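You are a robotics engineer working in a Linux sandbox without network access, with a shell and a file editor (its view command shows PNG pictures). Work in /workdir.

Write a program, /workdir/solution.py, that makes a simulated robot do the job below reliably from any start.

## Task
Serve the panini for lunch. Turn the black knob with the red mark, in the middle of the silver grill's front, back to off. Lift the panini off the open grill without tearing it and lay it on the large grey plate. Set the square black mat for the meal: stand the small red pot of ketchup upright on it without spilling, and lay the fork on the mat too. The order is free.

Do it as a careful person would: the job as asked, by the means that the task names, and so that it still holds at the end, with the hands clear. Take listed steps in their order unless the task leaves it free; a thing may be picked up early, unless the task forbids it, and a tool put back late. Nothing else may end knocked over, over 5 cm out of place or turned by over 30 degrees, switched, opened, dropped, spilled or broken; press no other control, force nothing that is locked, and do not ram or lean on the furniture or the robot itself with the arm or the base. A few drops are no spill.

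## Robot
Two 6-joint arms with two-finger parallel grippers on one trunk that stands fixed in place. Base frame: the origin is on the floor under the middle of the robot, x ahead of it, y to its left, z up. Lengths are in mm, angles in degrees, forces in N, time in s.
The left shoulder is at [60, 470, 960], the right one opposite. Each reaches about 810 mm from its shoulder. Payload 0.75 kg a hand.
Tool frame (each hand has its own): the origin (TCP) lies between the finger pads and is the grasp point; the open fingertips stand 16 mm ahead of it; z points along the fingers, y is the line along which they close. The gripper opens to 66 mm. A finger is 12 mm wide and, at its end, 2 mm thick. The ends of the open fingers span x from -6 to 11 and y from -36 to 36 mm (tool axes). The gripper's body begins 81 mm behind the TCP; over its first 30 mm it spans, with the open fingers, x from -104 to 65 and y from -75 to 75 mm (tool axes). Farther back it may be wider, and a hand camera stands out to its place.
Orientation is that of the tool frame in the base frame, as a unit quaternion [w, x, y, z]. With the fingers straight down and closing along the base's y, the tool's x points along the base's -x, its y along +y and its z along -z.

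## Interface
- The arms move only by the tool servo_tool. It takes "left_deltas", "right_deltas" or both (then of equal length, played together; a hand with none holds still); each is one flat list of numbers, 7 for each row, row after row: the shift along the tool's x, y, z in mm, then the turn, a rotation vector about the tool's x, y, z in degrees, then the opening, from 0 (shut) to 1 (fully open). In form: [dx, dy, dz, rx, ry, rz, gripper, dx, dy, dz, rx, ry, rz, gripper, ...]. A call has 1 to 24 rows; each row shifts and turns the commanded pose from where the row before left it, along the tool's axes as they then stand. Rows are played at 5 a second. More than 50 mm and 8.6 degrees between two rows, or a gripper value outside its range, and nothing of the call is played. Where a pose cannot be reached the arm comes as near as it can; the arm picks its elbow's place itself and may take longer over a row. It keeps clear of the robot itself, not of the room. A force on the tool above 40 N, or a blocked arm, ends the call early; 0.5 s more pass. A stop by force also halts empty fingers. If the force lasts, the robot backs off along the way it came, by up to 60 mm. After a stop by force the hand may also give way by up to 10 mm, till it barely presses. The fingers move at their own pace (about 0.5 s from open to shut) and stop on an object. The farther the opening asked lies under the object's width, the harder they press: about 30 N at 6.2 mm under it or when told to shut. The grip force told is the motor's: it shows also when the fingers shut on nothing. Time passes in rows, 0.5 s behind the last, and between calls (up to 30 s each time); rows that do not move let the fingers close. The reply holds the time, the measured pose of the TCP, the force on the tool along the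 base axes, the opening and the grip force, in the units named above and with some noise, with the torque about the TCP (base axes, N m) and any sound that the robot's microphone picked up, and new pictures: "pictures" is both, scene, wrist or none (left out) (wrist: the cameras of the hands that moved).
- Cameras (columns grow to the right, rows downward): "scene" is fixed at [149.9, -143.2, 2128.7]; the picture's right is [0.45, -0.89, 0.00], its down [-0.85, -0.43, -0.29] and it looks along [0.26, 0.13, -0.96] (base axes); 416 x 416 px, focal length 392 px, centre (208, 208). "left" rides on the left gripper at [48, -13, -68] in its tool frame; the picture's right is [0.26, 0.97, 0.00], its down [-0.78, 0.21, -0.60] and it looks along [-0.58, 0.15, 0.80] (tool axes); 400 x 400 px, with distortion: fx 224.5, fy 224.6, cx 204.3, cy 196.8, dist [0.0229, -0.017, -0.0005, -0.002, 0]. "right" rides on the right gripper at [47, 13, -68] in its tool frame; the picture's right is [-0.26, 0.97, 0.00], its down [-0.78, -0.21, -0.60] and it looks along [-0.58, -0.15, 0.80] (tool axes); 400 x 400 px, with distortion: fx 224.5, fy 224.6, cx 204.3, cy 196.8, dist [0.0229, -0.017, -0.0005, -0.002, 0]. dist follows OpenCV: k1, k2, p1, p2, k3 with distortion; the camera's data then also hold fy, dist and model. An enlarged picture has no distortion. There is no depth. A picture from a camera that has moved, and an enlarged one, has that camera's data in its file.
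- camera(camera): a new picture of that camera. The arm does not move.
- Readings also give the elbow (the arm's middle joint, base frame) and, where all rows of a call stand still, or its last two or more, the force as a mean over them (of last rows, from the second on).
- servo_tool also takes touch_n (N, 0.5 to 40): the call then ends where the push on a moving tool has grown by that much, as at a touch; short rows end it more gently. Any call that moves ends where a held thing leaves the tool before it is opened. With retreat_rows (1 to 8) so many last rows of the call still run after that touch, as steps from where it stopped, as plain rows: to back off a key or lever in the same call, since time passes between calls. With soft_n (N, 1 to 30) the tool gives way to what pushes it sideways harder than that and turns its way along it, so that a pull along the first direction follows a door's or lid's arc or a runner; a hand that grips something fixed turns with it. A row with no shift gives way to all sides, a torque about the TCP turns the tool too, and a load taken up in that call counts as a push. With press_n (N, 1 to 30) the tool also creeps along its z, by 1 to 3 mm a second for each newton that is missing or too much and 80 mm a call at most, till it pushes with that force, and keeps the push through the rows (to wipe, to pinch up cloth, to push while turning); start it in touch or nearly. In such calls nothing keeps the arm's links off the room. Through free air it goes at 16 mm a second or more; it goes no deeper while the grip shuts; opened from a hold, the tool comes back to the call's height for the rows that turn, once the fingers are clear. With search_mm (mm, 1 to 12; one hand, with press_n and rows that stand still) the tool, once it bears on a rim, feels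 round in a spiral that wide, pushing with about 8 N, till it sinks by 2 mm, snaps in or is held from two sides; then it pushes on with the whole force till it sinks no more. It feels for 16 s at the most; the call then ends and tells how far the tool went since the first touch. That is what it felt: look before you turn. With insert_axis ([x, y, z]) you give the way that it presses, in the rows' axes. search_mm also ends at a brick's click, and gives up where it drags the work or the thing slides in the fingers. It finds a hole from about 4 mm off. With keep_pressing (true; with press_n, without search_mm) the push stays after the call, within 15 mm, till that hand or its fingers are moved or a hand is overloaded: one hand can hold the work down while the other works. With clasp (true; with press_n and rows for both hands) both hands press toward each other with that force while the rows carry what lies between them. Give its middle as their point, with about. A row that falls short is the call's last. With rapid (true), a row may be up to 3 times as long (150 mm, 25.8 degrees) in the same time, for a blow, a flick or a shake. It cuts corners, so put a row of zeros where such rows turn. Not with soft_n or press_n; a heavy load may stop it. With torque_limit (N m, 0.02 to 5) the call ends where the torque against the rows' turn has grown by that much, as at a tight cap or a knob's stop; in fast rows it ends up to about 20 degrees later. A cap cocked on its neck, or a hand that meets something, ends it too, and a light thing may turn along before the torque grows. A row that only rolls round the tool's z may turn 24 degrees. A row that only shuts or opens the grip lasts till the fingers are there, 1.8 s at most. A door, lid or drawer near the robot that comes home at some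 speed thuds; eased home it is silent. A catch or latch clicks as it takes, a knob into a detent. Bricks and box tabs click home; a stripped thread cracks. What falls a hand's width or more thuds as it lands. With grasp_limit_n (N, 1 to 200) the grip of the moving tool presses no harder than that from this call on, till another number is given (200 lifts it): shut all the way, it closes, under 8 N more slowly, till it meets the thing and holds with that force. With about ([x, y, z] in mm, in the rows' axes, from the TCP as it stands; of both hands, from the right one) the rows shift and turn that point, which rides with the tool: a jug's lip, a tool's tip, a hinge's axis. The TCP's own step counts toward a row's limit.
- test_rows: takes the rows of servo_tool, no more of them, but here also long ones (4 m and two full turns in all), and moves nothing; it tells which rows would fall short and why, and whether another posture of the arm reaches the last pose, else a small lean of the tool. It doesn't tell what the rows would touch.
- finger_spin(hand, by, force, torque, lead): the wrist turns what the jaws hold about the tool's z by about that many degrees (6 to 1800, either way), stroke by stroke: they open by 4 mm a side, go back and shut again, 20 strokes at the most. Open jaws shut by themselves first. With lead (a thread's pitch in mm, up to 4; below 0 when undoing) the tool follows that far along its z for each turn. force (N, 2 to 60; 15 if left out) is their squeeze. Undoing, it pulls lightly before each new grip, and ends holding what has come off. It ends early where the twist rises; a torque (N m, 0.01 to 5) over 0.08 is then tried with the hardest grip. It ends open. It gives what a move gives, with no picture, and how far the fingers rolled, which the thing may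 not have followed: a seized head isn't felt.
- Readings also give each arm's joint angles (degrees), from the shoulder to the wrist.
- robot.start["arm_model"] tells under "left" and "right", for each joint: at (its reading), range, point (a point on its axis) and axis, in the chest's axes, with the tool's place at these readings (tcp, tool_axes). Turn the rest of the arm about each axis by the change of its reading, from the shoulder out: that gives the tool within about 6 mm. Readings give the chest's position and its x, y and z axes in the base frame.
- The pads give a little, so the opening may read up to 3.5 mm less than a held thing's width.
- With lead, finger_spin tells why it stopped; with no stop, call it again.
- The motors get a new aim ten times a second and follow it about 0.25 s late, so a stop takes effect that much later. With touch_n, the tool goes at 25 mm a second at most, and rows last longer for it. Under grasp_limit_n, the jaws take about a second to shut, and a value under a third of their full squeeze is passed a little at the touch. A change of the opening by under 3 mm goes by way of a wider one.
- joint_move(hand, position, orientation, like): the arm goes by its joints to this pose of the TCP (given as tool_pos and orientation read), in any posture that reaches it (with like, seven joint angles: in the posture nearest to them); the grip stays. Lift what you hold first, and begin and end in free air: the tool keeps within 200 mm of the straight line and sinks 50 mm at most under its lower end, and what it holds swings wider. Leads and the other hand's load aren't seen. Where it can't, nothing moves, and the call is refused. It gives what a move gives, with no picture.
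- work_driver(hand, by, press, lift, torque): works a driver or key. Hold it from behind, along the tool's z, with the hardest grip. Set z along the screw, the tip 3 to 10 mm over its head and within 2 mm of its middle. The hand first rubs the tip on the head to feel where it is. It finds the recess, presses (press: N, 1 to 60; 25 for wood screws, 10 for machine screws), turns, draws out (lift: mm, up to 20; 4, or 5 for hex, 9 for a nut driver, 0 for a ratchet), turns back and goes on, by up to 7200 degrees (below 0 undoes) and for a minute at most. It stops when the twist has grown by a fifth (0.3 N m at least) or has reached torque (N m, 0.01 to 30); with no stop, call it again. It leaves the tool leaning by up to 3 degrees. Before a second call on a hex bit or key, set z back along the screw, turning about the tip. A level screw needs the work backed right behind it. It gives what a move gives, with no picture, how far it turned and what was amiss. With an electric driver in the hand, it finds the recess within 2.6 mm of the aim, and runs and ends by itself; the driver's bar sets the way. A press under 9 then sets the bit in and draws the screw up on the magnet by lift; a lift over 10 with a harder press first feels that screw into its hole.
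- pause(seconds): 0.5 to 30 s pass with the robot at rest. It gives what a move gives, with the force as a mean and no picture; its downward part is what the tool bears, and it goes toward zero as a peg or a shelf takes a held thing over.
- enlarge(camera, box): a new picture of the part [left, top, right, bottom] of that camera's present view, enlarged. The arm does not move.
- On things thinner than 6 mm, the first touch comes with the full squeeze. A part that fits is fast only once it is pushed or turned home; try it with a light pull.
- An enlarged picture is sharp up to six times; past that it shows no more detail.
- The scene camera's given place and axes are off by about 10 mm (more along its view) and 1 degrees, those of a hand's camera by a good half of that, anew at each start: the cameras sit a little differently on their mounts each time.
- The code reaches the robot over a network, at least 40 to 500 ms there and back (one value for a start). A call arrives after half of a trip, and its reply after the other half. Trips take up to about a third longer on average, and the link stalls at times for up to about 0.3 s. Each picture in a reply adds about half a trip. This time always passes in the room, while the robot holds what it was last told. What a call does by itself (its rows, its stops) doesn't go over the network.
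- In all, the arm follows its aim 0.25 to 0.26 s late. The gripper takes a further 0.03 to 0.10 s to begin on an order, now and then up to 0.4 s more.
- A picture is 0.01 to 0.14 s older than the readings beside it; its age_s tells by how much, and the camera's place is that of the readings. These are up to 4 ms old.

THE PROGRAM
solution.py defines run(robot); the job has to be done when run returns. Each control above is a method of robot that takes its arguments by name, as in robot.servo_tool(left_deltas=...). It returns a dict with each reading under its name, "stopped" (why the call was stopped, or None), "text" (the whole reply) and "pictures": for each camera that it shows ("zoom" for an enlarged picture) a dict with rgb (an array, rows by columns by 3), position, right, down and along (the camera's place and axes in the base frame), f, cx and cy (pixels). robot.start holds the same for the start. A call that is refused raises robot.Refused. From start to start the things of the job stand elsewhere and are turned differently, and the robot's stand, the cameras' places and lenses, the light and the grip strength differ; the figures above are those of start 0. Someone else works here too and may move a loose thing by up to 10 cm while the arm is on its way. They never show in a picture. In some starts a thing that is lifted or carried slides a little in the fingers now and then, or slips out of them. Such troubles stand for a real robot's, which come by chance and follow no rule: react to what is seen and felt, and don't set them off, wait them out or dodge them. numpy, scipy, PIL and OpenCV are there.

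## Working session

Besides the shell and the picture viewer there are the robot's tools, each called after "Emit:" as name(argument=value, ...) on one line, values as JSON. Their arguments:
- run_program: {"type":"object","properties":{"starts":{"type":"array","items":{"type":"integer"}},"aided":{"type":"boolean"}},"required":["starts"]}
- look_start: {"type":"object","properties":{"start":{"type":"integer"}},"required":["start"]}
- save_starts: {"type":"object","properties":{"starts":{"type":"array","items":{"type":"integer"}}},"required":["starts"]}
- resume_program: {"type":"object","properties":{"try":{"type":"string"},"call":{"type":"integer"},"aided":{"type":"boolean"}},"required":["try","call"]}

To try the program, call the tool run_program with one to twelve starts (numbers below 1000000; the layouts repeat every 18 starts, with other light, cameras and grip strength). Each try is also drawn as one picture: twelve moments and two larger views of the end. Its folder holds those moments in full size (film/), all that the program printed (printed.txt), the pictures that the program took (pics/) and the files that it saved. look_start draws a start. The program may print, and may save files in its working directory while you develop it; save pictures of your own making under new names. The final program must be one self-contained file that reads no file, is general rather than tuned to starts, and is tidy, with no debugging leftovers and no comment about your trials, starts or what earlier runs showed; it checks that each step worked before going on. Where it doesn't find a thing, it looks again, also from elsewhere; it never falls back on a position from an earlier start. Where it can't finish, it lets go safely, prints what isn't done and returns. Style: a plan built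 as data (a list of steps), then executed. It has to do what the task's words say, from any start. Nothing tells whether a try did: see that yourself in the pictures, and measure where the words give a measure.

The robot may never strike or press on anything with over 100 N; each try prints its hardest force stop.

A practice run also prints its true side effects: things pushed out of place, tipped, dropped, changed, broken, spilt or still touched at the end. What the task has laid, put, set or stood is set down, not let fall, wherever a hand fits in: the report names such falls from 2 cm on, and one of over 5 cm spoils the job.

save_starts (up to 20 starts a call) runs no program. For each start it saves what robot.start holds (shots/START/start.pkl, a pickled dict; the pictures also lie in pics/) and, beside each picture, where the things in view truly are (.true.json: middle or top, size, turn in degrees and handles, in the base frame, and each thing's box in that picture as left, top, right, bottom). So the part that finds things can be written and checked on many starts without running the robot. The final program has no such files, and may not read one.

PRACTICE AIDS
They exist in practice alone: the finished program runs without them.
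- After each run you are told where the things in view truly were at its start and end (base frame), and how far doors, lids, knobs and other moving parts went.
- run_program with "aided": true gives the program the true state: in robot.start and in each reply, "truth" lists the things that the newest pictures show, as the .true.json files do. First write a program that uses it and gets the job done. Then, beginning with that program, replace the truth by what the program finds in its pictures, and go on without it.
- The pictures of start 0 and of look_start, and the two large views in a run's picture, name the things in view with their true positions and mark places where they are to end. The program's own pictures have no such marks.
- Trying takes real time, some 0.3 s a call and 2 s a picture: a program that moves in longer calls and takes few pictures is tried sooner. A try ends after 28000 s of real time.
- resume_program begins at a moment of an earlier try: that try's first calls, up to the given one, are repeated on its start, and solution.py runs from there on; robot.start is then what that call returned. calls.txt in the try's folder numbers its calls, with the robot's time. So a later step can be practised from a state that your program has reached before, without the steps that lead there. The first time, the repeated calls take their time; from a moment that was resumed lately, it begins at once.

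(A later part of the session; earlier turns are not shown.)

```bash
cd /workdir; cat src/p4_shapes.py src/p5_arm.py
```

```text
# ---------------------------------------------------------------- what the things look like

FULL_OPENING = 66.0
FINGER_HULL = np.array([[10, -1, 18], [-5, -1, 18], [10, 4, 18], [22, 24, -39], [30, 30, -45], [0, 40, -60],
                        [-18, -1, -54]])


def finger_edges(side):
    y = FULL_OPENING / 2 + 0.85
    runs = [([8.2, y + 0.7, 14], [13.6, y + 9.4, -10], [0, 1, 1]), ([6.2, y, 16], [-1.2, y, 16], [0, -1, 0]),
            ([-3.1, y, 14], [-8.9, y, -18], [0, -1, 0])]
    return [line(*(np.array(run) * [1, side, 1]), lightness, 0.3, 1.2, 10) for run in runs]


FINGERS = Shape(finger_edges(-1) + finger_edges(1), cell=1.0, error=0.1)


def rectangle(length, width, z, corner, *contrast):
    """The four sides of a dark rectangle with these half sizes."""
    edges = []
    for yaw, (out, half) in zip((0, 90, 180, 270), [(length, width), (width, length)] * 2):
        ends = np.array([[out, corner - half, z], [out, half - corner, z]]) @ turn([0, 0, yaw]).T
        edges.append(line(*ends, heading(yaw), lightness, *contrast, count=16))
    return edges


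PANEL_AXES = turn([0, 10, 0]) @ [[0, 0, -1], [1, 0, 0], [0, 1, 0]]     # left, up and out of the grill's front
KNOB = np.array([-122.0, 1.0, -48.3])                                   # from the middle of the grill plate


def on_panel(edge):
    edge.points, edge.rising = KNOB + edge.points @ PANEL_AXES.T, edge.rising @ PANEL_AXES.T
    return edge


GRILL_PLATE = rectangle(119.5, 159, -4, 40, 0.3, 7)
PANEL = [on_panel(edge) for edge in (
    outline(oval(19.5, 19.5, 3.1, 30), 1, lightness, 0.4, 4),
    outline(oval(19.3, 19.3, 3.1, 30) + [-72, -1.3, 0], 1, lightness, 0.4, 4),
    outline(oval(19.0, 19.0, 2.6, 30) + [71, 0, 0], -1, lightness, 0.3, 3),
    line([-110, 37.8, 3.1], [110, 37.8, 3.1], [0, -1, 0], lightness, 0.4, 4),
    line([-100, -37.8, -1.8], [100, -37.8, -1.8], [0, 1, 0], lightness, 0.2, 3, count=10))]

GRILL = Shape(GRILL_PLATE, cell=6, error=2.0, period=180)
GRILL_FRONT = Shape(PANEL, cell=2, error=0.3)
MAT = Shape(rectangle(150, 145, -2, 15, 0.4, 10), cell=8, error=1.2, period=180, twin=90)
PLATE = Shape([outline(oval(135.5, 135.5, 17, 60), 1, paleness, 0.15, 7)], cell=5, error=1.5, period=0)
POT = Shape([outline(oval(42.6, 42.6, 46.3), 1, redness, 0.3, 2.5),
             outline(oval(38, 38, 19), -1, sauciness, 0.6, 4, facing=-1),
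             outline(oval(42, 42, 1.3), -1, redness, 0.6, 4, facing=1, overhang=0.2)], cell=2, error=0.8, period=0)
POT_WALL = np.vstack([oval(42, 42, z, 60) for z in range(0, 47, 3)])

BREAD = np.array([[69, -9], [62, 12], [44, 29], [17, 40], [-10, 44], [-35, 41], [-55, 34], [-67, 20], [-71, 0],
                  [-66, -21], [-50, -35], [-25, -38], [0, -38], [26, -41], [50, -38], [65, -26]], float)


def slice_edge(z, facing):
    points = signal.resample(BREAD, 48)
    return outline(np.c_[points, np.full(48, z)], -1, warmth, 0.3, 5, facing)


PANINI = Shape([slice_edge(40, facing=-1), slice_edge(5, facing=1)], cell=3, error=1.5, twin=180)


FORK_LENGTHS = [-97, -60, -25, 10, 22, 38, 55, 75, 95]
FORK_HALF_WIDTHS = [6, 5.5, 4, 2.5, 6, 12, 12.5, 12, 10.5]
FORK_HEIGHTS = [2, 4, 10, 12, 9, 5, 3, 7, 21]
TINE_SPACING = 7.3


def on_fork(x, y):
    return np.stack([x, y, np.interp(x, FORK_LENGTHS, FORK_HEIGHTS)], -1)


def beside_fork(side, distance):
    x = np.r_[np.linspace(-90, 15, 8), np.linspace(36, 86, 6)]
    return on_fork(x, side * (np.interp(x, FORK_LENGTHS, FORK_HALF_WIDTHS) + distance))


def fork_edges(side):
    flank = beside_fork(side, 4.5)
    return [Edge(flank, np.tile([0, -side, 0], (len(flank), 1)), roughness, 1.3, 5.5),
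            line([-109, 3 * side, 2], [-99, 3 * side, 2], [1, 0, 0], roughness, 1.3, 15, count=3),
            line([97, 8 * side, 13], [107, 8 * side, 13], [-1, 0, 0], roughness, 1.3, 17, count=3)]


def fork_detail(view, pose):
    """A fork has evenly spaced tines and, unlike the edge of a thing, mostly the same ground on both sides."""
    def levels(points):
        return lightness(sample(view.rgb, view.pixels(placed(points, pose))))

    x, y = np.mgrid[62:90:2.0, -18:18.5]
    slopes = np.gradient(ndimage.uniform_filter1d(levels(on_fork(x, y)), 4, axis=0), axis=1)
    in_step, overall = (ndimage.uniform_filter1d(part, 27, axis=1)[:, 14:-14]
                        for part in (slopes * np.exp(2j * np.pi * y / TINE_SPACING), np.abs(slopes)))
    tines = (np.abs(in_step).mean(0) / (overall.mean(0) + 0.01)).max()
    left, right = levels(np.stack([beside_fork(1, 14), beside_fork(-1, 14)]))
    return 0.5 * (tines - 0.45) - 0.2 * np.minimum(np.abs(left - right) / 0.65, 1).mean()


FORK = Shape(fork_edges(-1) + fork_edges(1), cell=2, twin=180, detail=fork_detail)


# ---------------------------------------------------------------- the arms

CLEAR = 1100.0      # at this height the hand passes over all that it works with


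def tool_pose(place, yaw, pitch, roll=0.0):
    return np.r_[place[:3], yaw, pitch, roll]


def shifted(pose, shift):
    return np.r_[pose[:3] + shift, pose[3:]]


def backed(pose, distance):
    return shifted(pose, -distance * attitude(*pose[3:])[:, 2])


def vantage(pose, distance):
    """From where the hand's camera sees what the tool would take in this pose."""
    return shifted(pose, attitude(*pose[3:]) @ [0.2 * distance, 0, -distance])


def raised(pose, z):
    return np.r_[pose[:2], z, pose[3:]]


class Arm:
    """One arm. Its poses are x, y, z, yaw, pitch and roll of where the fingers truly are to be."""

    def __init__(self, robot, side):
        self.robot, self.side = robot, side
        self.outward = 1 if side == "left" else -1
        self.shoulder = np.add(robot.start["chest position"], robot.start["arm_model"][side]["point"][1])
        self.rest = np.array([200, 680 * self.outward, 1190, 50 * self.outward, 90, 0])
        self.offsets = np.zeros(6)
        self.doubt = self.first_doubt = self.likely_offsets()
        across = np.array([self.outward * 0.256, 0.967, 0])
        along = np.array([-0.5765, self.outward * 0.153, 0.8025])
        self.mount = self.drawn_mount = (
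            np.array([46.8, -self.outward * 12.5, -67.5]),
            Rotation.from_matrix(np.stack([across, np.cross(along, across), along], 1)).as_matrix())
        self.finger_pictures = []
        self.way = np.zeros(6)
        self.grip = 1.0
        self.pose = np.array([0, 0, 0, 0, 90, 0.0])
        self.read(robot.start)
        self.lose_command()

    def likely_offsets(self):
        """Covariance of the joints' offsets, which partly cancel in the place of the tool."""
        joints = np.array([0, 20, 50, 0, 100, 0.0])
        shifts = np.stack([forward(0, joints + one)[0] - forward(0, joints)[0] for one in np.eye(6)], 1)
        return np.linalg.inv(np.diag(np.array([1.2, 1.2, 1.5, 2.5, 2.5, 2.5]) ** -2) + shifts.T @ shifts / 5**2)

    def read(self, reply):
        side = self.side
        axes = Rotation.from_quat(np.roll(reply[f"{side}_orientation"], -1)).as_matrix()
        senses = np.where([1, 0, 0, 1, 0, 1], -self.outward, 1)
        near = np.delete(reply[f"{side}_joint angles"], 2) * senses
        self.joints = inverse(self.shoulder, np.array(reply[f"{side}_tool_pos"]), axes, near)
        self.opening = reply[f"{side}_opening"]
        self.reply = reply

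    @property
    def place(self):
        return forward(self.shoulder, self.joints + self.offsets)[0]

    def command_for(self, joints):
        """What has to be commanded for these readings, given the joints' sag and friction."""
        upper, fore = np.sin(np.radians([joints[1] + ELBOW_SKEW, joints[1] + joints[2]]))
        out = (forward(0, joints)[0] * heading(joints[0])).sum()
        load = (2 * UPPER_ARM * upper + FOREARM * fore + 0.5 * out) / 1000
        sag = np.array([0, 0.08 + 1.6 * load, 0.25, 0, 0.12, 0])
        friction = np.array([0.15, 0.5 + 0.62 * abs(load), 0.5, 0.15, 0.23, 0.18])
        return forward(self.shoulder, joints - sag + self.way * friction)

    def lose_command(self):
        """After a stop the commanded pose is only guessed, till sync sets it anew."""
        self.aim = self.joints
        self.command = self.command_for(self.joints)
        self.synced = False
        self.pose = self.pose_of(*forward(self.shoulder, self.joints + self.offsets))

    def pose_of(self, place, axes):
        """The pose with these axes whose angles lie nearest to those last aimed at."""
        angles = optimize.least_squares(
            lambda angles: np.r_[turn_vector(attitude(*angles).T @ axes), 0.1 * (angles - self.pose[3:])],
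            self.pose[3:]).x
        return np.r_[place, angles]

    def sync(self):
        if not self.synced:
            place, axes = self.command
            self.read(self.robot.joint_move(hand=self.side, position=place.tolist(),
                                            orientation=np.roll(Rotation.from_matrix(axes).as_quat(), 1).tolist()))
            self.synced = True

    def strain(self, poses):
        """0 where the arm takes a pose with ease, and 1 or more where it nears a limit."""
        yaw, pitch = poses[..., 3], np.radians(poses[..., 4:5])
        pointing = heading(yaw) * np.cos(pitch) - UP * np.sin(pitch)
        wrist = poses[..., :3] - HAND * pointing - self.shoulder
        span = np.linalg.norm(wrist, axis=-1)
        slope = np.arcsin(wrist[..., 2] / span) - np.arccos(np.minimum(span / (UPPER_ARM + FOREARM), 1))
        forearm = heading(bearing(wrist)) * np.cos(slope)[..., None] + UP * np.sin(slope)[..., None]
        flex = np.degrees(np.arccos((forearm * pointing).sum(-1).clip(-1, 1)))
        limits = [(span - 500) / 85, (flex - 100) / 18, (25 - flex) / 15, (np.abs(yaw - bearing(wrist)) - 90) / 60]
        return np.max(limits, 0).clip(0)

    def follow(self, poses, grips, **options):
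        """Plays a row, or as many as it takes, for each pose; tells why it was stopped, if it was."""
        rows = []
        place, axes = self.command
        for pose, grip in zip(poses, grips):
            aim = inverse(self.shoulder, pose[:3], attitude(*pose[3:]), self.aim + self.offsets) - self.offsets
            aim = aim.clip(LOWEST_JOINTS, HIGHEST_JOINTS)
            self.way = np.clip(self.way + (aim - self.aim) / 0.1, -1, 1)
            self.aim = aim
            self.command = self.command_for(aim)
            shift, swing = self.command[0] - place, turn_vector(axes.T @ self.command[1])
            count = 1 + int(max(np.linalg.norm(shift) / 49, np.linalg.norm(swing) / 8.5))
            for _ in range(count):
                rows.append(np.r_[axes.T @ shift / count, swing / count, grip])
                place, axes = place + shift / count, axes @ turn(swing / count)
        self.pose, self.grip = poses[-1], grips[-1]
        for first in range(0, len(rows), 24):
            deltas = {f"{self.side}_deltas": np.ravel(rows[first:first + 24]).tolist()}
            self.read(self.robot.servo_tool(**deltas, pictures="none", **options))
            stopped = self.reply["stopped"] or next((key for key in self.reply if "as far as the arm can" in key), None)
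            if stopped:
                self.lose_command()
                return stopped
        return None

    def attempt(self, *poses, pace=30.0, grip=None, **options):
        """Goes straight from pose to pose at so many mm a row; tells why it was stopped, if it was."""
        path = [self.pose]
        for pose in poses:
            change = pose - path[-1]
            count = 1 + int(max(np.linalg.norm(change[:3]), 5 * np.linalg.norm(change[3:])) / pace)
            path += list(np.linspace(path[-1], pose, count + 1)[1:])
        grips = np.linspace(self.grip, self.grip if grip is None else grip, len(path))
        return self.follow(path[1:], grips[1:], **options)

    def move(self, *poses, **options):
        stopped = self.attempt(*poses, **options)
        if stopped:
            raise Trouble(f"the {self.side} arm was stopped: {stopped}")

    def travel(self, pose):
        """Goes to a pose with the hand open, over all that stands on the counter if it is far."""
        far = flat_distance(pose, self.pose) > 100 or abs(pose[3] - self.pose[3]) > 30
        over = [raised(end, CLEAR) for end in (self.pose, pose) if far and end[2] < CLEAR]
        self.move(*over, pose, pace=40, grip=1.0)

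    def overlook(self, place, distance):
        """Goes to where the camera sees a place from as steeply above as the arm allows."""
        poses = np.array([vantage(tool_pose(place, bearing(place[:3] - self.shoulder), pitch), distance)
                          for pitch in range(70, 39, -5)])
        self.travel(poses[self.strain(poses).clip(0.9).argmin()])

    @property
    def parked(self):
        return flat_distance(self.rest, self.pose) < 10

    def park(self):
        if not self.parked:
            self.travel(self.rest)

    def set_grip(self, grip, **options):
        self.follow([self.pose] * 2, [grip] * 2, **options)

    def picture(self):
        return self.robot.camera(camera=self.side)["pictures"][self.side]

    def view(self):
        """A picture from the hand's camera, taken at rest, and where it was taken from."""
        self.sync()
        self.read(self.robot.pause(seconds=0.5))
        picture = self.picture()
        if self.opening > FULL_OPENING - 1:
            self.find_mount(picture)
        joints, (mount_place, mount_axes) = self.joints, self.mount

        def stand(offsets):
            place, axes = forward(self.shoulder, joints + offsets)
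            return place + axes @ mount_place, axes @ mount_axes

        self.offsets = 0.96 * self.offsets      # they change with the posture, so older looks count for less
        self.doubt = 0.92 * self.doubt + 0.08 * self.first_doubt
        view = View(picture, stand, self.offsets, self.doubt)
        for side in (-1, 1):
            corners = (FINGER_HULL + [0, self.opening / 2, 0]) * [1, side, 1]
            view.hide(view.lens((corners - mount_place) @ mount_axes))
        return view

    def find_mount(self, picture):
        """Finds how the camera sits from the open fingers, which stand out in the mean of its pictures."""
        if len(self.finger_pictures) >= 6:
            return
        self.finger_pictures.append(picture["rgb"])
        view = View(dict(picture, rgb=np.mean(self.finger_pictures, 0)), lambda _: self.drawn_mount,
                    np.zeros(6), np.eye(6))
        _, guess = max((search(view, FINGERS, np.r_[0, 0, z, 0, 0, 0], 16, [0])[0] for z in range(-15, 16, 3)),
                       key=lambda peak: peak[0])
        fingers = fit(view, FINGERS, guess, [5, 5, 5, 0.6, 0.6, 0.6])
        if fingers.support > 0.5:
            back = axes_of(fingers.pose).T
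            self.mount = back @ (self.drawn_mount[0] - fingers.pose[:3]), back @ self.drawn_mount[1]
```

```bash
cd /workdir; cat src/p6_kitchen.py src/p7_grill.py
```

```text
# ---------------------------------------------------------------- keeping track of the things

@dataclass(eq=False)
class Thing:
    name: str
    shape: Shape
    level: float                # height of its frame: its foot, or the surface on which things lie
    top: float                  # its height over the counter
    discs: list                 # its footprint, as x and radius of discs along its length
    pose: np.ndarray = None     # as the arm that looked at it last has measured it
    in_scene: np.ndarray = None  # as the scene camera saw it last
    doubted: np.ndarray = None  # where the scene camera saw it and no hand has
    measured_by: Arm = None

    def footprint(self, poses):
        """Middles and radii of its discs at these poses."""
        along, radii = np.transpose(self.discs)
        return poses[..., None, :3] + along[:, None] * heading(poses[..., None, 3]), radii

    def gap(self, middles, radii):
        """How far other discs keep from it."""
        own, own_radii = self.footprint(self.pose)
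        return (flat_distance(middles[..., None, :], own) - own_radii - radii[:, None]).min((-1, -2))


MAT_HALF, GRILL_HALF = np.array([150, 145]), np.array([120, 159])
WORKTOP_MIDDLE, WORKTOP_HALF = np.array([540.0, 0.0]), np.array([290, 680])


def margin_on_mat(mat, middles, radii):
    """How far discs keep inside the mat's edges."""
    return (MAT_HALF - np.abs(relative(middles, mat)[..., :2]) - radii[:, None]).min((-1, -2))


class Kitchen:
    """The two arms and what is known of the things."""

    def __init__(self, robot):
        self.robot = robot
        self.arms = Arm(robot, "left"), Arm(robot, "right")
        self.grill = Thing("grill", GRILL, COUNTER + 94, 134, [(0, 190)])
        self.mat = Thing("mat", MAT, COUNTER + 6, 6, [(0, 150)])
        self.plate = Thing("plate", PLATE, COUNTER + 7, 25, [(0, 136)])
        self.panini = Thing("panini", PANINI, self.grill.level, 47, [(-30, 45), (30, 45)])
        self.pot = Thing("pot", POT, COUNTER, 46, [(0, 45)])
        self.fork = Thing("fork", FORK, COUNTER, 22, [(x, 13) for x in range(-85, 86, 34)])
        self.things = [self.grill, self.plate, self.panini, self.mat, self.pot, self.fork]
        self.knob_angle = None
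        self.surveyed = False

    def nearest_arm(self, place):
        return min(self.arms, key=lambda arm: flat_distance(arm.shoulder, place))

    def haunts(self, thing):
        """Where the scene camera is to look for a thing, and how far around."""
        if thing is self.panini:
            return [(base.in_scene, 120) for base in (self.plate, self.grill) if base.in_scene is not None]
        return [(np.r_[WORKTOP_MIDDLE, thing.level], WORKTOP_HALF)]

    def see_in_scene(self, thing, view, around, reach, least=0.5):
        """Looks for a thing in a scene picture; if it has moved, so does the arm's measure of it."""
        sighting = recognise(view, thing.shape, np.r_[around[:3], 0, 0, 0], reach, 45 if thing is self.grill else 180)
        eye = view.stand(view.offsets)[0]   # one and the same for all things, whatever their fits make of it
        sight = sighting.pose[:3] - view.stand(sighting.offsets)[0]
        pose = np.r_[eye + sight * (around[2] - eye[2]) / sight[2], sighting.pose[3], 0, 0]
        if sighting.support < least or thing.doubted is not None and flat_distance(pose, thing.doubted) < 15:
            return False
        if thing in (self.pot, self.fork) and self.mat.in_scene is not None:
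            inside = margin_on_mat(self.mat.in_scene, pose[None], np.zeros(1))
            pose[2] = np.interp(inside, [-40, 5], [COUNTER, self.mat.level])
        if thing.in_scene is None or thing.pose is None:
            thing.pose, thing.measured_by = pose, None
        elif flat_distance(pose, thing.in_scene) > 14:
            thing.pose = np.r_[thing.pose[:2] + pose[:2] - thing.in_scene[:2], pose[2:]]
        thing.in_scene = pose
        return True

    def survey(self):
        """Finds all things with the scene camera, the arms out of its way."""
        if self.surveyed and all(arm.parked for arm in self.arms):
            return
        for arm in self.arms:
            arm.park()
        view = mosaic(self.robot)
        self.surveyed = True
        for thing in self.things:
            if thing is self.grill and thing.pose is not None:
                continue
            if thing is self.mat and self.grill.in_scene is not None:
                view.hide(view.pixels(placed(oval(190, 200, 0) + [40, 0, 0], self.grill.in_scene)))
            if thing in (self.panini, self.pot, self.fork):
                thing.pose = None
            if not any(self.see_in_scene(thing, view, *haunt) for haunt in self.haunts(thing)):
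                thing.pose = thing.in_scene = None

    def check_on(self, thing):
        """Follows a thing that may have been moved, while the hand is full."""
        if thing.in_scene is not None:
            view = close_up(self.robot, thing.in_scene, thing.shape.radius + 130)
            self.see_in_scene(thing, view, thing.in_scene, 120, least=0.4)

    def see_from_hand(self, arm, thing, view, around, reach, within=180.0, least=0.5):
        """Looks for a thing in a hand's picture; one with true edges also sets the joints' offsets right."""
        view.offsets, view.doubt = arm.offsets, arm.doubt * (1e-4 if thing is self.panini else 1)
        if thing is self.grill:
            yaw = None if thing.in_scene is None else thing.in_scene[3]
            sighting = recognise(view, GRILL_FRONT, around, reach, min(within, 9), yaw)
        else:
            sighting = recognise(view, thing.shape, around, reach, within)
        if sighting.support < least:
            return None
        if thing is not self.panini:
            arm.offsets, arm.doubt = sighting.offsets, sighting.doubt
        thing.pose, thing.measured_by = np.r_[sighting.pose[:2], around[2], sighting.pose[3], 0, 0], arm
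        return sighting

    def measure(self, arm, thing, reach, view=None, **options):
        sighting = self.see_from_hand(arm, thing, view or arm.view(), thing.pose, reach, **options)
        if sighting is None:
            raise Trouble(f"the {arm.side} hand does not see the {thing.name} where it was")
        return sighting

    def hunt(self, thing):
        """Looks over the worktop with the hands' cameras for what the scene camera does not show."""
        for arm, azimuth in itertools.product(self.arms, (-50, -25, 0, 20)):
            if thing.pose is None:
                around = np.r_[arm.shoulder[:2], thing.level, 0, 0, 0]
                around[:3] += 520 * heading(azimuth * arm.outward)
                self.use(arm).overlook(around, 280)
                view = arm.view()
                for x, y in itertools.product((-100, 20, 140), (-120, 0, 120)):
                    if self.see_from_hand(arm, thing, view, shifted(around, [x, y, 0]), 100, least=0.6):
                        return

    def need(self, *things):
        for thing in things:
            self.hunt(thing)
            if thing.pose is None:
                raise Trouble(f"the {thing.name} is nowhere to be seen")

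    def use(self, arm):
        """Clears the other arm out of the way."""
        for other in self.arms:
            if other is not arm:
                other.park()
        return arm


# ---------------------------------------------------------------- the knob

KNOB_OUT = PANEL_AXES[:, 2]


def knob_pose(grill, angle, back=0.0):
    """The pads on the knob's bar, the hand leaning in from above, turned clockwise about the knob's axis."""
    axes = axes_of(grill) @ turn(-angle * KNOB_OUT) @ attitude(0, 48)
    yaw, tilt, roll = Rotation.from_matrix(axes).as_euler("ZYZ", degrees=True)
    place = placed(KNOB + (15 + back) * KNOB_OUT, grill) - axes @ [2.5, 0, 9]
    return tool_pose(place, yaw, tilt - 90, roll)


def face_grill(kitchen, arm):
    """Measures the grill from afar and then from in front of its knob."""
    arm.overlook(placed([-80, 0, -20], kitchen.grill.pose), 250)
    kitchen.measure(arm, kitchen.grill, 70)
    arm.travel(vantage(knob_pose(kitchen.grill.pose, 0), 130))
    kitchen.measure(arm, kitchen.grill, 40)


def read_knob(kitchen, arm):
    """Looks at the knob from close by; its red mark tells how far it is turned clockwise from off."""
    arm.move(vantage(knob_pose(kitchen.grill.pose, 0), 55), grip=1.0)
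    view = arm.view()
    grill = kitchen.measure(arm, kitchen.grill, 25, view)
    angles = np.arange(-40.0, 130.0)
    marks = np.array([9, 11, 13])[:, None, None] * heading(angles + 90) + [-0.6, 0, 17.7]
    pixels = view.pixels(placed(KNOB + marks @ PANEL_AXES.T, grill.pose), grill.offsets)
    red = sample(redness(view.rgb), pixels).mean(0)
    red -= np.median(red)
    if red.max() < 0.08:
        raise Trouble("the knob's red mark is not in view")
    kitchen.knob_angle = np.average(angles, weights=(red - red.max() / 2).clip(0))


def knob_is_off(kitchen):
    return kitchen.knob_angle is not None and kitchen.knob_angle < 3.5


def turn_knob_off(kitchen):
    """In strokes, since the hand cannot swing down to the counter: first by the bar's ends, then by its faces."""
    kitchen.need(kitchen.grill)
    arm = kitchen.use(kitchen.nearest_arm(kitchen.grill.pose))
    face_grill(kitchen, arm)
    read_knob(kitchen, arm)
    for _ in range(5):
        if knob_is_off(kitchen):
            break
        angle, grill = kitchen.knob_angle, kitchen.grill.pose
        first, last, gap = (angle - 90, -52, 62) if angle > 52 else (angle, -3, 46)
        arm.move(knob_pose(grill, first, back=35), grip=gap / FULL_OPENING)
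        arm.move(knob_pose(grill, first), pace=10)
        arm.set_grip(0.0, grasp_limit_n=14)
        if arm.opening > 2:
            stroke = [knob_pose(grill, part) for part in np.linspace(first, last, 14)]
            arm.follow(stroke, [0.0] * len(stroke))
        arm.set_grip(min(arm.opening + 20, FULL_OPENING) / FULL_OPENING)
        arm.move(backed(arm.pose, 35), pace=15)
        read_knob(kitchen, arm)
    arm.move(backed(arm.pose, 60))


# ---------------------------------------------------------------- the panini

def look_at_plate(kitchen, arm):
    """Measures the plate and tells whether the panini lies on it."""
    arm.overlook(kitchen.plate.pose, 260)
    view = arm.view()
    kitchen.measure(arm, kitchen.plate, 140, view)
    return bool(kitchen.see_from_hand(arm, kitchen.panini, view, kitchen.plate.pose, 60))


def look_at_panini(kitchen, arm):
    """Its place in the grill's frame, and how far its middle lies behind the grill's front edge."""
    from_close_by = kitchen.grill.pose, arm.offsets, arm.doubt
    front = np.r_[placed([-75, -30, 0], kitchen.grill.pose), 0, 0, 0]
    arm.overlook(front, 250)
    view = arm.view()
    kitchen.measure(arm, kitchen.grill, 50, view, least=0.4)
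    if not kitchen.see_from_hand(arm, kitchen.panini, view, front, 150):
        raise Trouble("the panini is not to be seen on the grill")
    middle = relative(kitchen.panini.pose, kitchen.grill.pose)
    kitchen.grill.pose, arm.offsets, arm.doubt = from_close_by
    return middle, middle[0] + GRILL_HALF[0]


def draw_forward(kitchen, arm, middle, distance, depth):
    """Draws the panini toward the front edge with two fingertips, since it is wider than the jaws open."""
    start = placed(middle + [-12, 0, 56 - depth], kitchen.grill.pose)
    poses = np.array([tool_pose(start, bearing(start - arm.shoulder), pitch) for pitch in (42, 38, 35)])
    press = poses[arm.strain(poses).clip(0.9).argmin()]
    end = shifted(press, -distance * heading(kitchen.grill.pose[3]))
    arm.move(shifted(backed(press, 30), 20 * UP), grip=0.5)
    arm.move(press, pace=10)
    arm.move(end, pace=5)
    arm.move(shifted(end, 40 * UP), pace=15)


def pinch_pose(kitchen, arm, middle):
    """One finger under the end that juts out, just short of the grill's edge, and one over it."""
    grill = kitchen.grill.pose
    slant = np.clip(bearing(placed(middle, grill) - arm.shoulder) - grill[3] - 30, -30, -20)
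    tip = middle - (middle[0] + GRILL_HALF[0] + 6) / np.cos(np.radians(slant)) * heading(slant)
    return tool_pose(placed(tip - 10 * heading(slant) + 25 * UP, grill), grill[3] + slant, 10, -90)


def lay_pose(kitchen, arm, held):
    """Where the hand lets go of the panini, whose middle lies at held from it; it follows the fingers a little."""
    plate = kitchen.plate.pose
    yaw = bearing(plate[:3] - arm.shoulder) - 30
    return tool_pose(plate[:3] - turn([0, 0, yaw]) @ (held - [30, 0, 0]) + 40 * UP, yaw, 35, -90)


def panini_is_served(kitchen):
    if kitchen.panini.in_scene is not None and kitchen.plate.in_scene is not None:
        return flat_distance(kitchen.panini.in_scene, kitchen.plate.in_scene) < 70
    kitchen.need(kitchen.plate)
    return look_at_plate(kitchen, kitchen.use(kitchen.nearest_arm(kitchen.plate.pose)))


def serve_panini(kitchen):
    kitchen.need(kitchen.grill, kitchen.plate)
    arm = kitchen.use(kitchen.nearest_arm(kitchen.grill.pose))
    look_at_plate(kitchen, arm)
    face_grill(kitchen, arm)
    middle, behind = look_at_panini(kitchen, arm)
    for depth in (11, 11, 13, 15, 17):
        if behind < 34:
            break
        draw_forward(kitchen, arm, middle, min(behind - 11, 82), depth)
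        middle, behind = look_at_panini(kitchen, arm)
    if behind > 40:
        raise Trouble("the panini does not come to the grill's edge")

    pinch = pinch_pose(kitchen, arm, middle)
    arm.move(tool_pose(pinch[:3] + [-95, 15, 65], pinch[3], 30, -45), shifted(backed(pinch, 75), -22 * UP))
    kitchen.see_from_hand(arm, kitchen.grill, arm.view(), kitchen.grill.pose, 24, within=3, least=0.6)
    pinch = pinch_pose(kitchen, arm, middle)
    arm.move(backed(pinch, 55))
    for _ in range(4):
        arm.move(pinch, pace=10)
        arm.set_grip(0.0, grasp_limit_n=6)
        if 12 < arm.opening < 42:
            break
        arm.set_grip(1.0)
        pinch = backed(pinch, 6)
    else:
        raise Trouble("the fingers have not got the panini")
    held = turn([0, 0, -pinch[3]]) @ (placed(middle, kitchen.grill.pose) - pinch[:3]) * [1, 1, 0]
    lifted = shifted(pinch, 45 * UP)
    arm.move(lifted, pace=10)
    kitchen.check_on(kitchen.plate)
    over = raised(lay_pose(kitchen, arm, held), lifted[2] - 30)
    arm.move(shifted(lifted, -110 * heading(kitchen.grill.pose[3])), over, pace=20)
    for _ in range(2):
        kitchen.check_on(kitchen.plate)
        lay = lay_pose(kitchen, arm, held)
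        arm.move(shifted(lay, 55 * UP), pace=15)
    arm.move(lay, pace=8)

    upper_finger = attitude(*lay[3:])[:, 1] * np.sign(attitude(*lay[3:])[2, 1])
    opened = shifted(lay, (FULL_OPENING - arm.opening) / 2 * upper_finger)
    arm.move(opened, pace=4, grip=1.0)
    out = shifted(opened, -28 * heading(lay[3]))
    arm.move(out, shifted(out, 14 * UP - 32 * heading(lay[3])), pace=7)
    arm.move(shifted(arm.pose, 70 * UP - 10 * heading(lay[3])), pace=20)
```

```bash
cd /workdir; cat src/p8_mat.py src/p9_plan.py; cat dev/seen.py; cat dev/debug.py; cat /tmp/g.py
```

```text
# ---------------------------------------------------------------- the pot and the fork

@dataclass
class Hold:
    """A way to take a thing: the tool's pose in the thing's frame."""
    place: np.ndarray
    yaw: float
    pitch: float

    def at(self, arm, poses):
        """The arm's poses for these poses of the thing."""
        x, y, z = self.place
        yaws = poses[..., 3]
        places = poses[..., :3] + x * heading(yaws) + y * heading(yaws + 90) + z * UP
        azimuths = bearing(places - arm.shoulder)
        angles = np.broadcast_arrays(azimuths + wrap(yaws + self.yaw - azimuths), self.pitch, 0)
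        return np.concatenate([places, np.stack(angles, -1)], -1)


def hold(pads, yaw, pitch):
    return Hold(pads - attitude(yaw, pitch) @ [2.5, 0, 9], yaw, pitch)


def pot_holds():
    """By the wall, one finger inside and well over the ketchup."""
    return [hold(42 * heading(yaw + side) + 34 * UP, yaw, pitch)
            for yaw in range(0, 360, 20) for side in (-90, 90) for pitch in (80, 70, 60, 52)]


def fork_holds():
    """Across the handle near the middle, the fingertips down on the counter."""
    return [hold([-14, 0, 7 * np.sin(np.radians(pitch)) + 5 * np.cos(np.radians(pitch)) - 1], yaw, pitch)
            for yaw in (0, 180) for pitch in (85, 75, 65, 57, 50)]


def awkwardness(kitchen, arm, thing, poses):
    """How hard it is for an arm to be at these poses; its camera, under the wrist, must clear the things."""
    strain = arm.strain(poses)
    pitch = np.radians(poses[..., 4:5])
    camera = poses[..., :3] + (75 * np.sin(pitch) - 65 * np.cos(pitch)) * UP - 90 * heading(poses[..., 3])
    bumps = [(other.gap(camera[..., None, :], np.array([45])) < 0) & (camera[..., 2] < COUNTER + other.top + 12)
             for other in obstacles(kitchen, thing)]
    return strain + 10 * (strain - 0.9).clip(0) + 5 * np.sum(bumps, 0)


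def obstacles(kitchen, thing):
    return [other for other in (kitchen.grill, kitchen.plate, kitchen.pot, kitchen.fork)
            if other is not thing and other.pose is not None]


def carrying_height(kitchen, thing, spots):
    """How far to lift a thing so that it clears what lies along its way to these spots."""
    start = thing.pose[:4]
    ends = np.c_[spots[:, :3], start[3] + wrap(spots[:, 3] - start[3])]
    middles, radii = thing.footprint(np.linspace(start, ends, 12))
    tops = np.full(len(spots), 8)
    for other in obstacles(kitchen, thing):
        gaps = other.gap(middles, radii)
        tops = np.maximum(tops, (gaps.min(0) < np.minimum(gaps[0] - 3, 25)) * (other.top + 6))
    return tops + 26


def free_spots(kitchen, thing):
    """Poses for a thing on the mat and their cost: clear of the edges and the other thing, squarely if it can be."""
    mat = kitchen.mat.pose
    x, y, yaw = np.mgrid[-100:101:12.5, -100:101:12.5, 0:360:15].reshape(3, -1)
    spots = np.c_[placed(np.c_[x, y, 0 * x], mat), mat[3] + yaw]
    middles, radii = thing.footprint(spots)
    margins = [margin_on_mat(mat, middles, radii)] + [other.gap(middles, radii) for other in obstacles(kitchen, thing)]
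    costs = 8 * np.exp(-np.array(margins).clip(-99) / 14).sum(0)
    if thing is kitchen.fork:       # it leaves the pot a way to the middle
        way = np.linspace(mat, mat if kitchen.pot.pose is None else kitchen.pot.pose, 8)
        costs += 0.4 * (yaw % 90 != 0) + 1.5 * np.exp(-flat_distance(middles[..., None, :], way).min((-1, -2)) / 40)
    spots, costs = spots[costs < 6], costs[costs < 6]
    return spots, costs + carrying_height(kitchen, thing, spots) / 25


def best_release(kitchen, arm, thing, grip, spots):
    poses, costs = spots
    releases = grip.at(arm, poses)
    costs = costs + awkwardness(kitchen, arm, thing, releases)
    costs += np.abs(releases[:, 3] - grip.at(arm, thing.pose)[3]) / 300
    return costs.min(), releases[costs.argmin()], poses[costs.argmin()]


def best_hold(kitchen, thing, holds, arms):
    spots = free_spots(kitchen, thing)
    if not len(spots[0]):
        raise Trouble(f"there is no room for the {thing.name} on the mat")
    options = []
    for arm, grip in itertools.product(arms, holds):
        grasp = grip.at(arm, thing.pose)
        cost = awkwardness(kitchen, arm, thing, grasp) + (90 - grip.pitch) / 50
        cost += abs(grasp[3] - bearing(grasp[:3] - arm.shoulder)) / 200
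        cost += 5 * (arm.strain(vantage(grasp, 115)) - 1).clip(0)
        if cost < 4:
            options.append((cost + best_release(kitchen, arm, thing, grip, spots)[0], arm, grip))
    if not options:
        thing.doubted = thing.in_scene
        raise Trouble(f"the {thing.name} is out of reach")
    return min(options, key=lambda option: option[0])[1:]


def close_in(kitchen, arm, thing, holds):
    """Comes nearer look by look, to make sure that the thing is still there; gives the hold to use."""
    setback = thing.shape.radius / 3
    arm.overlook(shifted(thing.pose, -setback * heading(bearing(thing.pose[:3] - arm.shoulder))), 210)
    if not kitchen.see_from_hand(arm, thing, arm.view(), thing.pose, 120, within=50):
        thing.doubted = thing.in_scene
        raise Trouble(f"the {thing.name} is not where it was seen")
    _, grip = best_hold(kitchen, thing, holds, [arm])
    for distance in (115, 55):
        before, grasp = thing.pose, grip.at(arm, thing.pose)
        arm.travel(vantage(shifted(grasp, -setback * heading(grasp[3])), distance))
        view = arm.view()
        rival = recognise(view, thing.shape, before, 110, 10)     # it must not be seen better a little way off
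        kitchen.measure(arm, thing, 20, view, within=10, least=max(rival.support - 0.1, 0.4))
        if thing is kitchen.fork:   # from close by its ends are not well seen
            thing.pose[:3] -= relative(thing.pose, before)[0] * heading(before[3])
    if flat_distance(thing.pose, before) > 10 or abs(thing.pose[3] - before[3]) > 6:
        raise Trouble(f"the {thing.name} has been moved")
    return grip


def sinking(pot, taken, picture):
    """How far the pot has sunk in the fingers since the view taken, going by where its red has gone."""
    pixels = taken.pixels(placed(POT_WALL, pot.pose) - np.arange(32)[:, None, None] * UP)
    shown = taken.shows(pixels) & taken.shows(pixels[:1])
    then, now = (cv2.GaussianBlur(redness(rgb).clip(0, 0.8), (0, 0), 2)
                 for rgb in (taken.rgb, picture["rgb"].astype(np.float32)))
    change = np.abs(sample(now, pixels) - sample(then, pixels[:1]))
    return ((change * shown).sum(1) / shown.sum(1).clip(1)).argmin()


def carry(kitchen, arm, thing, goal):
    """Lifts a thing and moves it in short stages, since it would shove the mat if it sank in the fingers."""
    taken, mat = arm.view(), kitchen.mat.in_scene
    for stage in np.linspace(raised(arm.pose, goal[2]), goal, 2 + int(flat_distance(arm.pose, goal) / 30)):
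        arm.move(stage, pace=10)
        if thing is kitchen.pot and sinking(thing, taken, arm.picture()) > 19:
            raise Trouble("the pot has sunk in the fingers")
        kitchen.check_on(kitchen.mat)
        if mat is not None and flat_distance(kitchen.mat.in_scene, mat) > 12:
            raise Trouble("the mat has moved")


def put_on_mat(kitchen, thing, holds, gap):
    kitchen.hunt(kitchen.pot if thing is kitchen.fork else kitchen.fork)
    kitchen.need(kitchen.mat, thing)
    arm = kitchen.use(best_hold(kitchen, thing, holds, kitchen.arms)[0])
    if kitchen.mat.measured_by is not arm:
        arm.overlook(kitchen.mat.pose, 280)
        kitchen.measure(arm, kitchen.mat, 140, within=40)
    for other in (kitchen.pot, kitchen.fork):
        if other.in_scene is not None and kitchen.mat.in_scene is not None:
            other.pose = shifted(other.in_scene, kitchen.mat.pose[:3] - kitchen.mat.in_scene[:3])
    grip = close_in(kitchen, arm, thing, holds)
    grasp = grip.at(arm, thing.pose)
    arm.move(backed(grasp, 40), pace=20, grip=gap / FULL_OPENING)
    arm.move(grasp, pace=8)
    eased = 0 * UP
    if thing is kitchen.fork:       # off the counter, on which the fingertips would catch
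        eased = (arm.place[2] + 1 - grasp[2]) * UP
        arm.move(shifted(grasp, eased))
    arm.set_grip(0.0, grasp_limit_n=200)
    if not 1.5 < arm.opening < 20:
        raise Trouble(f"the fingers have not got the {thing.name}")

    kitchen.check_on(kitchen.mat)
    _, release, spot = best_release(kitchen, arm, thing, grip, free_spots(kitchen, thing))
    carry(kitchen, arm, thing, raised(release, grasp[2] + carrying_height(kitchen, thing, spot[None])[0]))
    arm.move(shifted(release, eased - UP), pace=6)
    arm.set_grip((arm.opening + 18) / FULL_OPENING)
    arm.move(backed(arm.pose, 45), pace=12)
    arm.move(shifted(arm.pose, 50 * UP))


def is_on_mat(kitchen, thing):
    pose, mat = thing.in_scene, kitchen.mat.in_scene
    if pose is None or mat is None:
        kitchen.need(thing, kitchen.mat)
        pose, mat = thing.pose, kitchen.mat.pose
    discs = thing.footprint(pose)
    atop_fork = thing is kitchen.pot and kitchen.fork.pose is not None and kitchen.fork.gap(*discs) < -8
    return margin_on_mat(mat, *discs) > 3 and not atop_fork


# ---------------------------------------------------------------- the plan

@dataclass
class Step:
    name: str
    act: Callable
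    is_done: Callable


PLAN = [
    Step("turn the grill's knob to off", turn_knob_off, knob_is_off),
    Step("lay the panini on the plate", serve_panini, panini_is_served),
    Step("lay the fork on the mat",
         lambda kitchen: put_on_mat(kitchen, kitchen.fork, fork_holds(), gap=44),
         lambda kitchen: is_on_mat(kitchen, kitchen.fork)),
    Step("stand the pot of ketchup on the mat",
         lambda kitchen: put_on_mat(kitchen, kitchen.pot, pot_holds(), gap=36),
         lambda kitchen: is_on_mat(kitchen, kitchen.pot)),
]
TRIES = 4


def let_go(arm):
    """Sets down what the hand may hold, opens it and draws it clear."""
    if arm.pose[2] >= CLEAR and arm.grip > 0:
        return
    if arm.grip == 0 and arm.opening > 1.5:
        arm.attempt(shifted(arm.pose, -5 * UP))     # takes up the joints' friction, which would pass for a touch
        arm.attempt(raised(arm.pose, COUNTER + 15), pace=3, touch_n=8)
    arm.set_grip(max(arm.grip, min((arm.opening + 20) / FULL_OPENING, 1.0)))
    arm.attempt(backed(arm.pose, 50), pace=12)
    arm.attempt(raised(arm.pose, max(arm.pose[2], CLEAR)), pace=20)


def carry_out(step, kitchen):
    """Looks, acts and looks again till the step is done or the tries are spent; tells whether it is done."""
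    for tries_left in range(TRIES, -1, -1):
        try:
            kitchen.survey()
            if step.is_done(kitchen):
                return True
            if tries_left:
                step.act(kitchen)
        except (Trouble, kitchen.robot.Refused) as trouble:
            print(f"{step.name}: {trouble}")
            for arm in kitchen.arms:
                let_go(arm)
    return False


def run(robot):
    kitchen = Kitchen(robot)
    done = {}
    for step in PLAN * 2:   # the second round sees to it that all still holds
        done[step.name] = carry_out(step, kitchen)
    undone = [name for name, is_done in done.items() if not is_done]
    print("Not done: " + "; ".join(undone) if undone else "The panini is served.")
# seen.py RUNDIR [indices]: overlays of the sightings
import sys,glob,pickle,time; sys.path.insert(0,'/workdir/dev')
from build import source
exec(source())
np.set_printoptions(suppress=True,precision=1,linewidth=170)
def load(run): return pickle.load(open(glob.glob(f'/workdir/runs/*{run}*/seen.pkl')[-1],'rb'))
def mkview(e):
    cl=e['cl']
    if 'shoulder' in cl:
        def stand(o):
            p,a=forward(cl['shoulder'],cl['joints']+o); return p+a@cl['mount_place'],a@cl['mount_axes']
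        v=View(e['picture'],stand,e['offsets'],e['doubt'])
    else: v=scene_view(e['picture'])
    v.plain=e['plain'].astype(np.float32); return v
def draw(view,shape,pose,offsets=None,im=None,sc=1,col=(0,255,0)):
    if im is None: im=cv2.resize(view.picture['rgb'],None,fx=sc,fy=sc,interpolation=cv2.INTER_CUBIC).copy()
    for e in shape.edges:
        for u,v in view.pixels(placed(e.points,pose),offsets)[facing_camera(view,e,pose)]: cv2.circle(im,(int((u+.5)*sc),int((v+.5)*sc)),1,col,-1)
    return im
def grid_show(ims,cols,scale=1,name='a'):
    ims=list(ims)
    while len(ims)%cols: ims.append(ims[0]*0)
    im=np.vstack([np.hstack(ims[i:i+cols]) for i in range(0,len(ims),cols)])
    cv2.imwrite(f'/workdir/v/{name}.png',cv2.resize(np.ascontiguousarray(im[:,:,::-1]).astype(np.uint8),None,fx=scale,fy=scale,interpolation=cv2.INTER_AREA))
def overlay(e,label,size=400,pose=None,off=None):
    v=mkview(e); sh=globals()[e['shape']]; pose=e['pose'] if pose is None else pose; off=e['soff'] if off is None else off
    im=draw(v,sh,pose,off)
    if len(im)>800:
        u,w=np.clip(v.pixels(pose[:3]).astype(int)-200,0,len(im)-400); im=im[w:w+400,u:u+400]
    im=cv2.resize(im,(size,size)); cv2.putText(im,label,(3,13),0,0.45,(255,255,0),1); return im
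if __name__=='__main__':
    S=load(sys.argv[1]); idx=[int(x) for x in sys.argv[2:]] or [i for i,e in enumerate(S) if 'shoulder' in e['cl']]
    grid_show([overlay(S[i],'#%d %s %.2f'%(i,S[i]['shape'],S[i]['support'])) for i in idx],min(len(idx),5 if len(idx)>12 else 4),0.8 if len(idx)>12 else 1)
import pickle,traceback,time
np.set_printoptions(suppress=True,precision=1,linewidth=200)
_LOG=open('log.txt','w'); _N=[0,0.0]; _SEEN=[]
def _log(*a): print('%3d %5.1f'%tuple(_N),*a,file=_LOG,flush=True)
class _Proxy:
    def __init__(s,r): s.r=r; s.start=r.start; s.Refused=r.Refused
    def __getattr__(s,n):
        f=getattr(s.r,n)
        def g(**k):
            out=f(**k); _N[0]+=1; _N[1]=out.get('clock',_N[1])
            if out.get('sound') or 'sound' in out.get('text','').lower(): _log('SOUND',out.get('sound'),[l for l in out['text'].split('\n') if 'sound' in l.lower()])
            if out.get('stopped'): _log('STOP',out['stopped'])
            s.last=out
            return out
        return g
def _caller(skip):
    f=[x for x in traceback.extract_stack() if x.name not in skip and not x.name.startswith('_')][-1]; return f'{f.name}:{f.lineno}'
_follow0=Arm.follow
def _follow(self,poses,grips,**o):
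    r=_follow0(self,poses,grips,**o); rp=self.reply
    _log(self.side[0],_caller(('follow','attempt','move','travel','overlook','set_grip')),np.round(poses[-1]),'off',self.place-poses[-1][:3],'w %.1f/%.0f g %.1f'%(self.opening,grips[-1]*66,rp[self.side+'_grasp_force']),'F',np.round(rp[self.side+'_ft_force']),r or '')
    return r
Arm.follow=_follow
_rec0=recognise
def recognise(view,shape,around,reach,*a,**k):
    t=time.time(); s=_rec0(view,shape,around,reach,*a,**k); name=[n for n,v in globals().items() if v is shape][0]
    _log('   SEE#%d'%len(_SEEN),name,'scene' if 'dist' not in view.picture else 'hand','%.2f'%s.support,s.pose[:4],'from',np.round(around[:4]),'offs',s.offsets,'%.1fs'%(time.time()-t))
    cl=dict(zip(view.stand.__code__.co_freevars,[c.cell_contents for c in view.stand.__closure__]))
    if 'self' in cl: cl['shoulder']=cl.pop('self').shoulder
    _SEEN.append(dict(picture=view.picture,plain=view.plain>0,cl=cl,offsets=view.offsets,doubt=view.doubt,shape=name,around=np.array(around),reach=reach,a=a,k=k,pose=s.pose.copy(),support=s.support,soff=s.offsets,call=_N[0]))
    return s
_rk0=read_knob
def read_knob(*a):
    r=_rk0(*a); _log('   KNOB %.1f'%a[0].knob_angle); return r
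_run0=run
def run(robot):
    try: _run0(_Proxy(robot))
    except BaseException: _log(traceback.format_exc()); raise
    finally: pickle.dump(_SEEN,open('seen.pkl','wb'))
_print0=print
def print(*a,**k):
    _print0(*a,**k)
    if 'file' not in k: _log('PRINT',*a)
_sk0=sinking
def sinking(pot,taken,picture):
    r=_sk0(pot,taken,picture); _log('   SINK',r); return r
import sys; sys.path.insert(0,'/workdir/dev')
from seen import *
D=[]
for fn in sorted(glob.glob(f'/workdir/runs/{sys.argv[1]}_*/seen.pkl')):
    M=[];S=[]
    for e in pickle.load(open(fn,'rb')):
        if e['shape']=='MAT' and 'shoulder' not in e['cl']:
            S.append(e['support'])
            if e['support']>0.4:
                eye=np.array(e['picture']['position']); sight=e['pose'][:3]-eye-e['soff'][:3]; M.append(eye+sight*(916-eye[2])/sight[2])
    print(fn.split('/')[-2],'max %.1f'%flat_distance(np.array(M),M[0]).max(),'minsup %.2f'%min(S),end=' | ')
```

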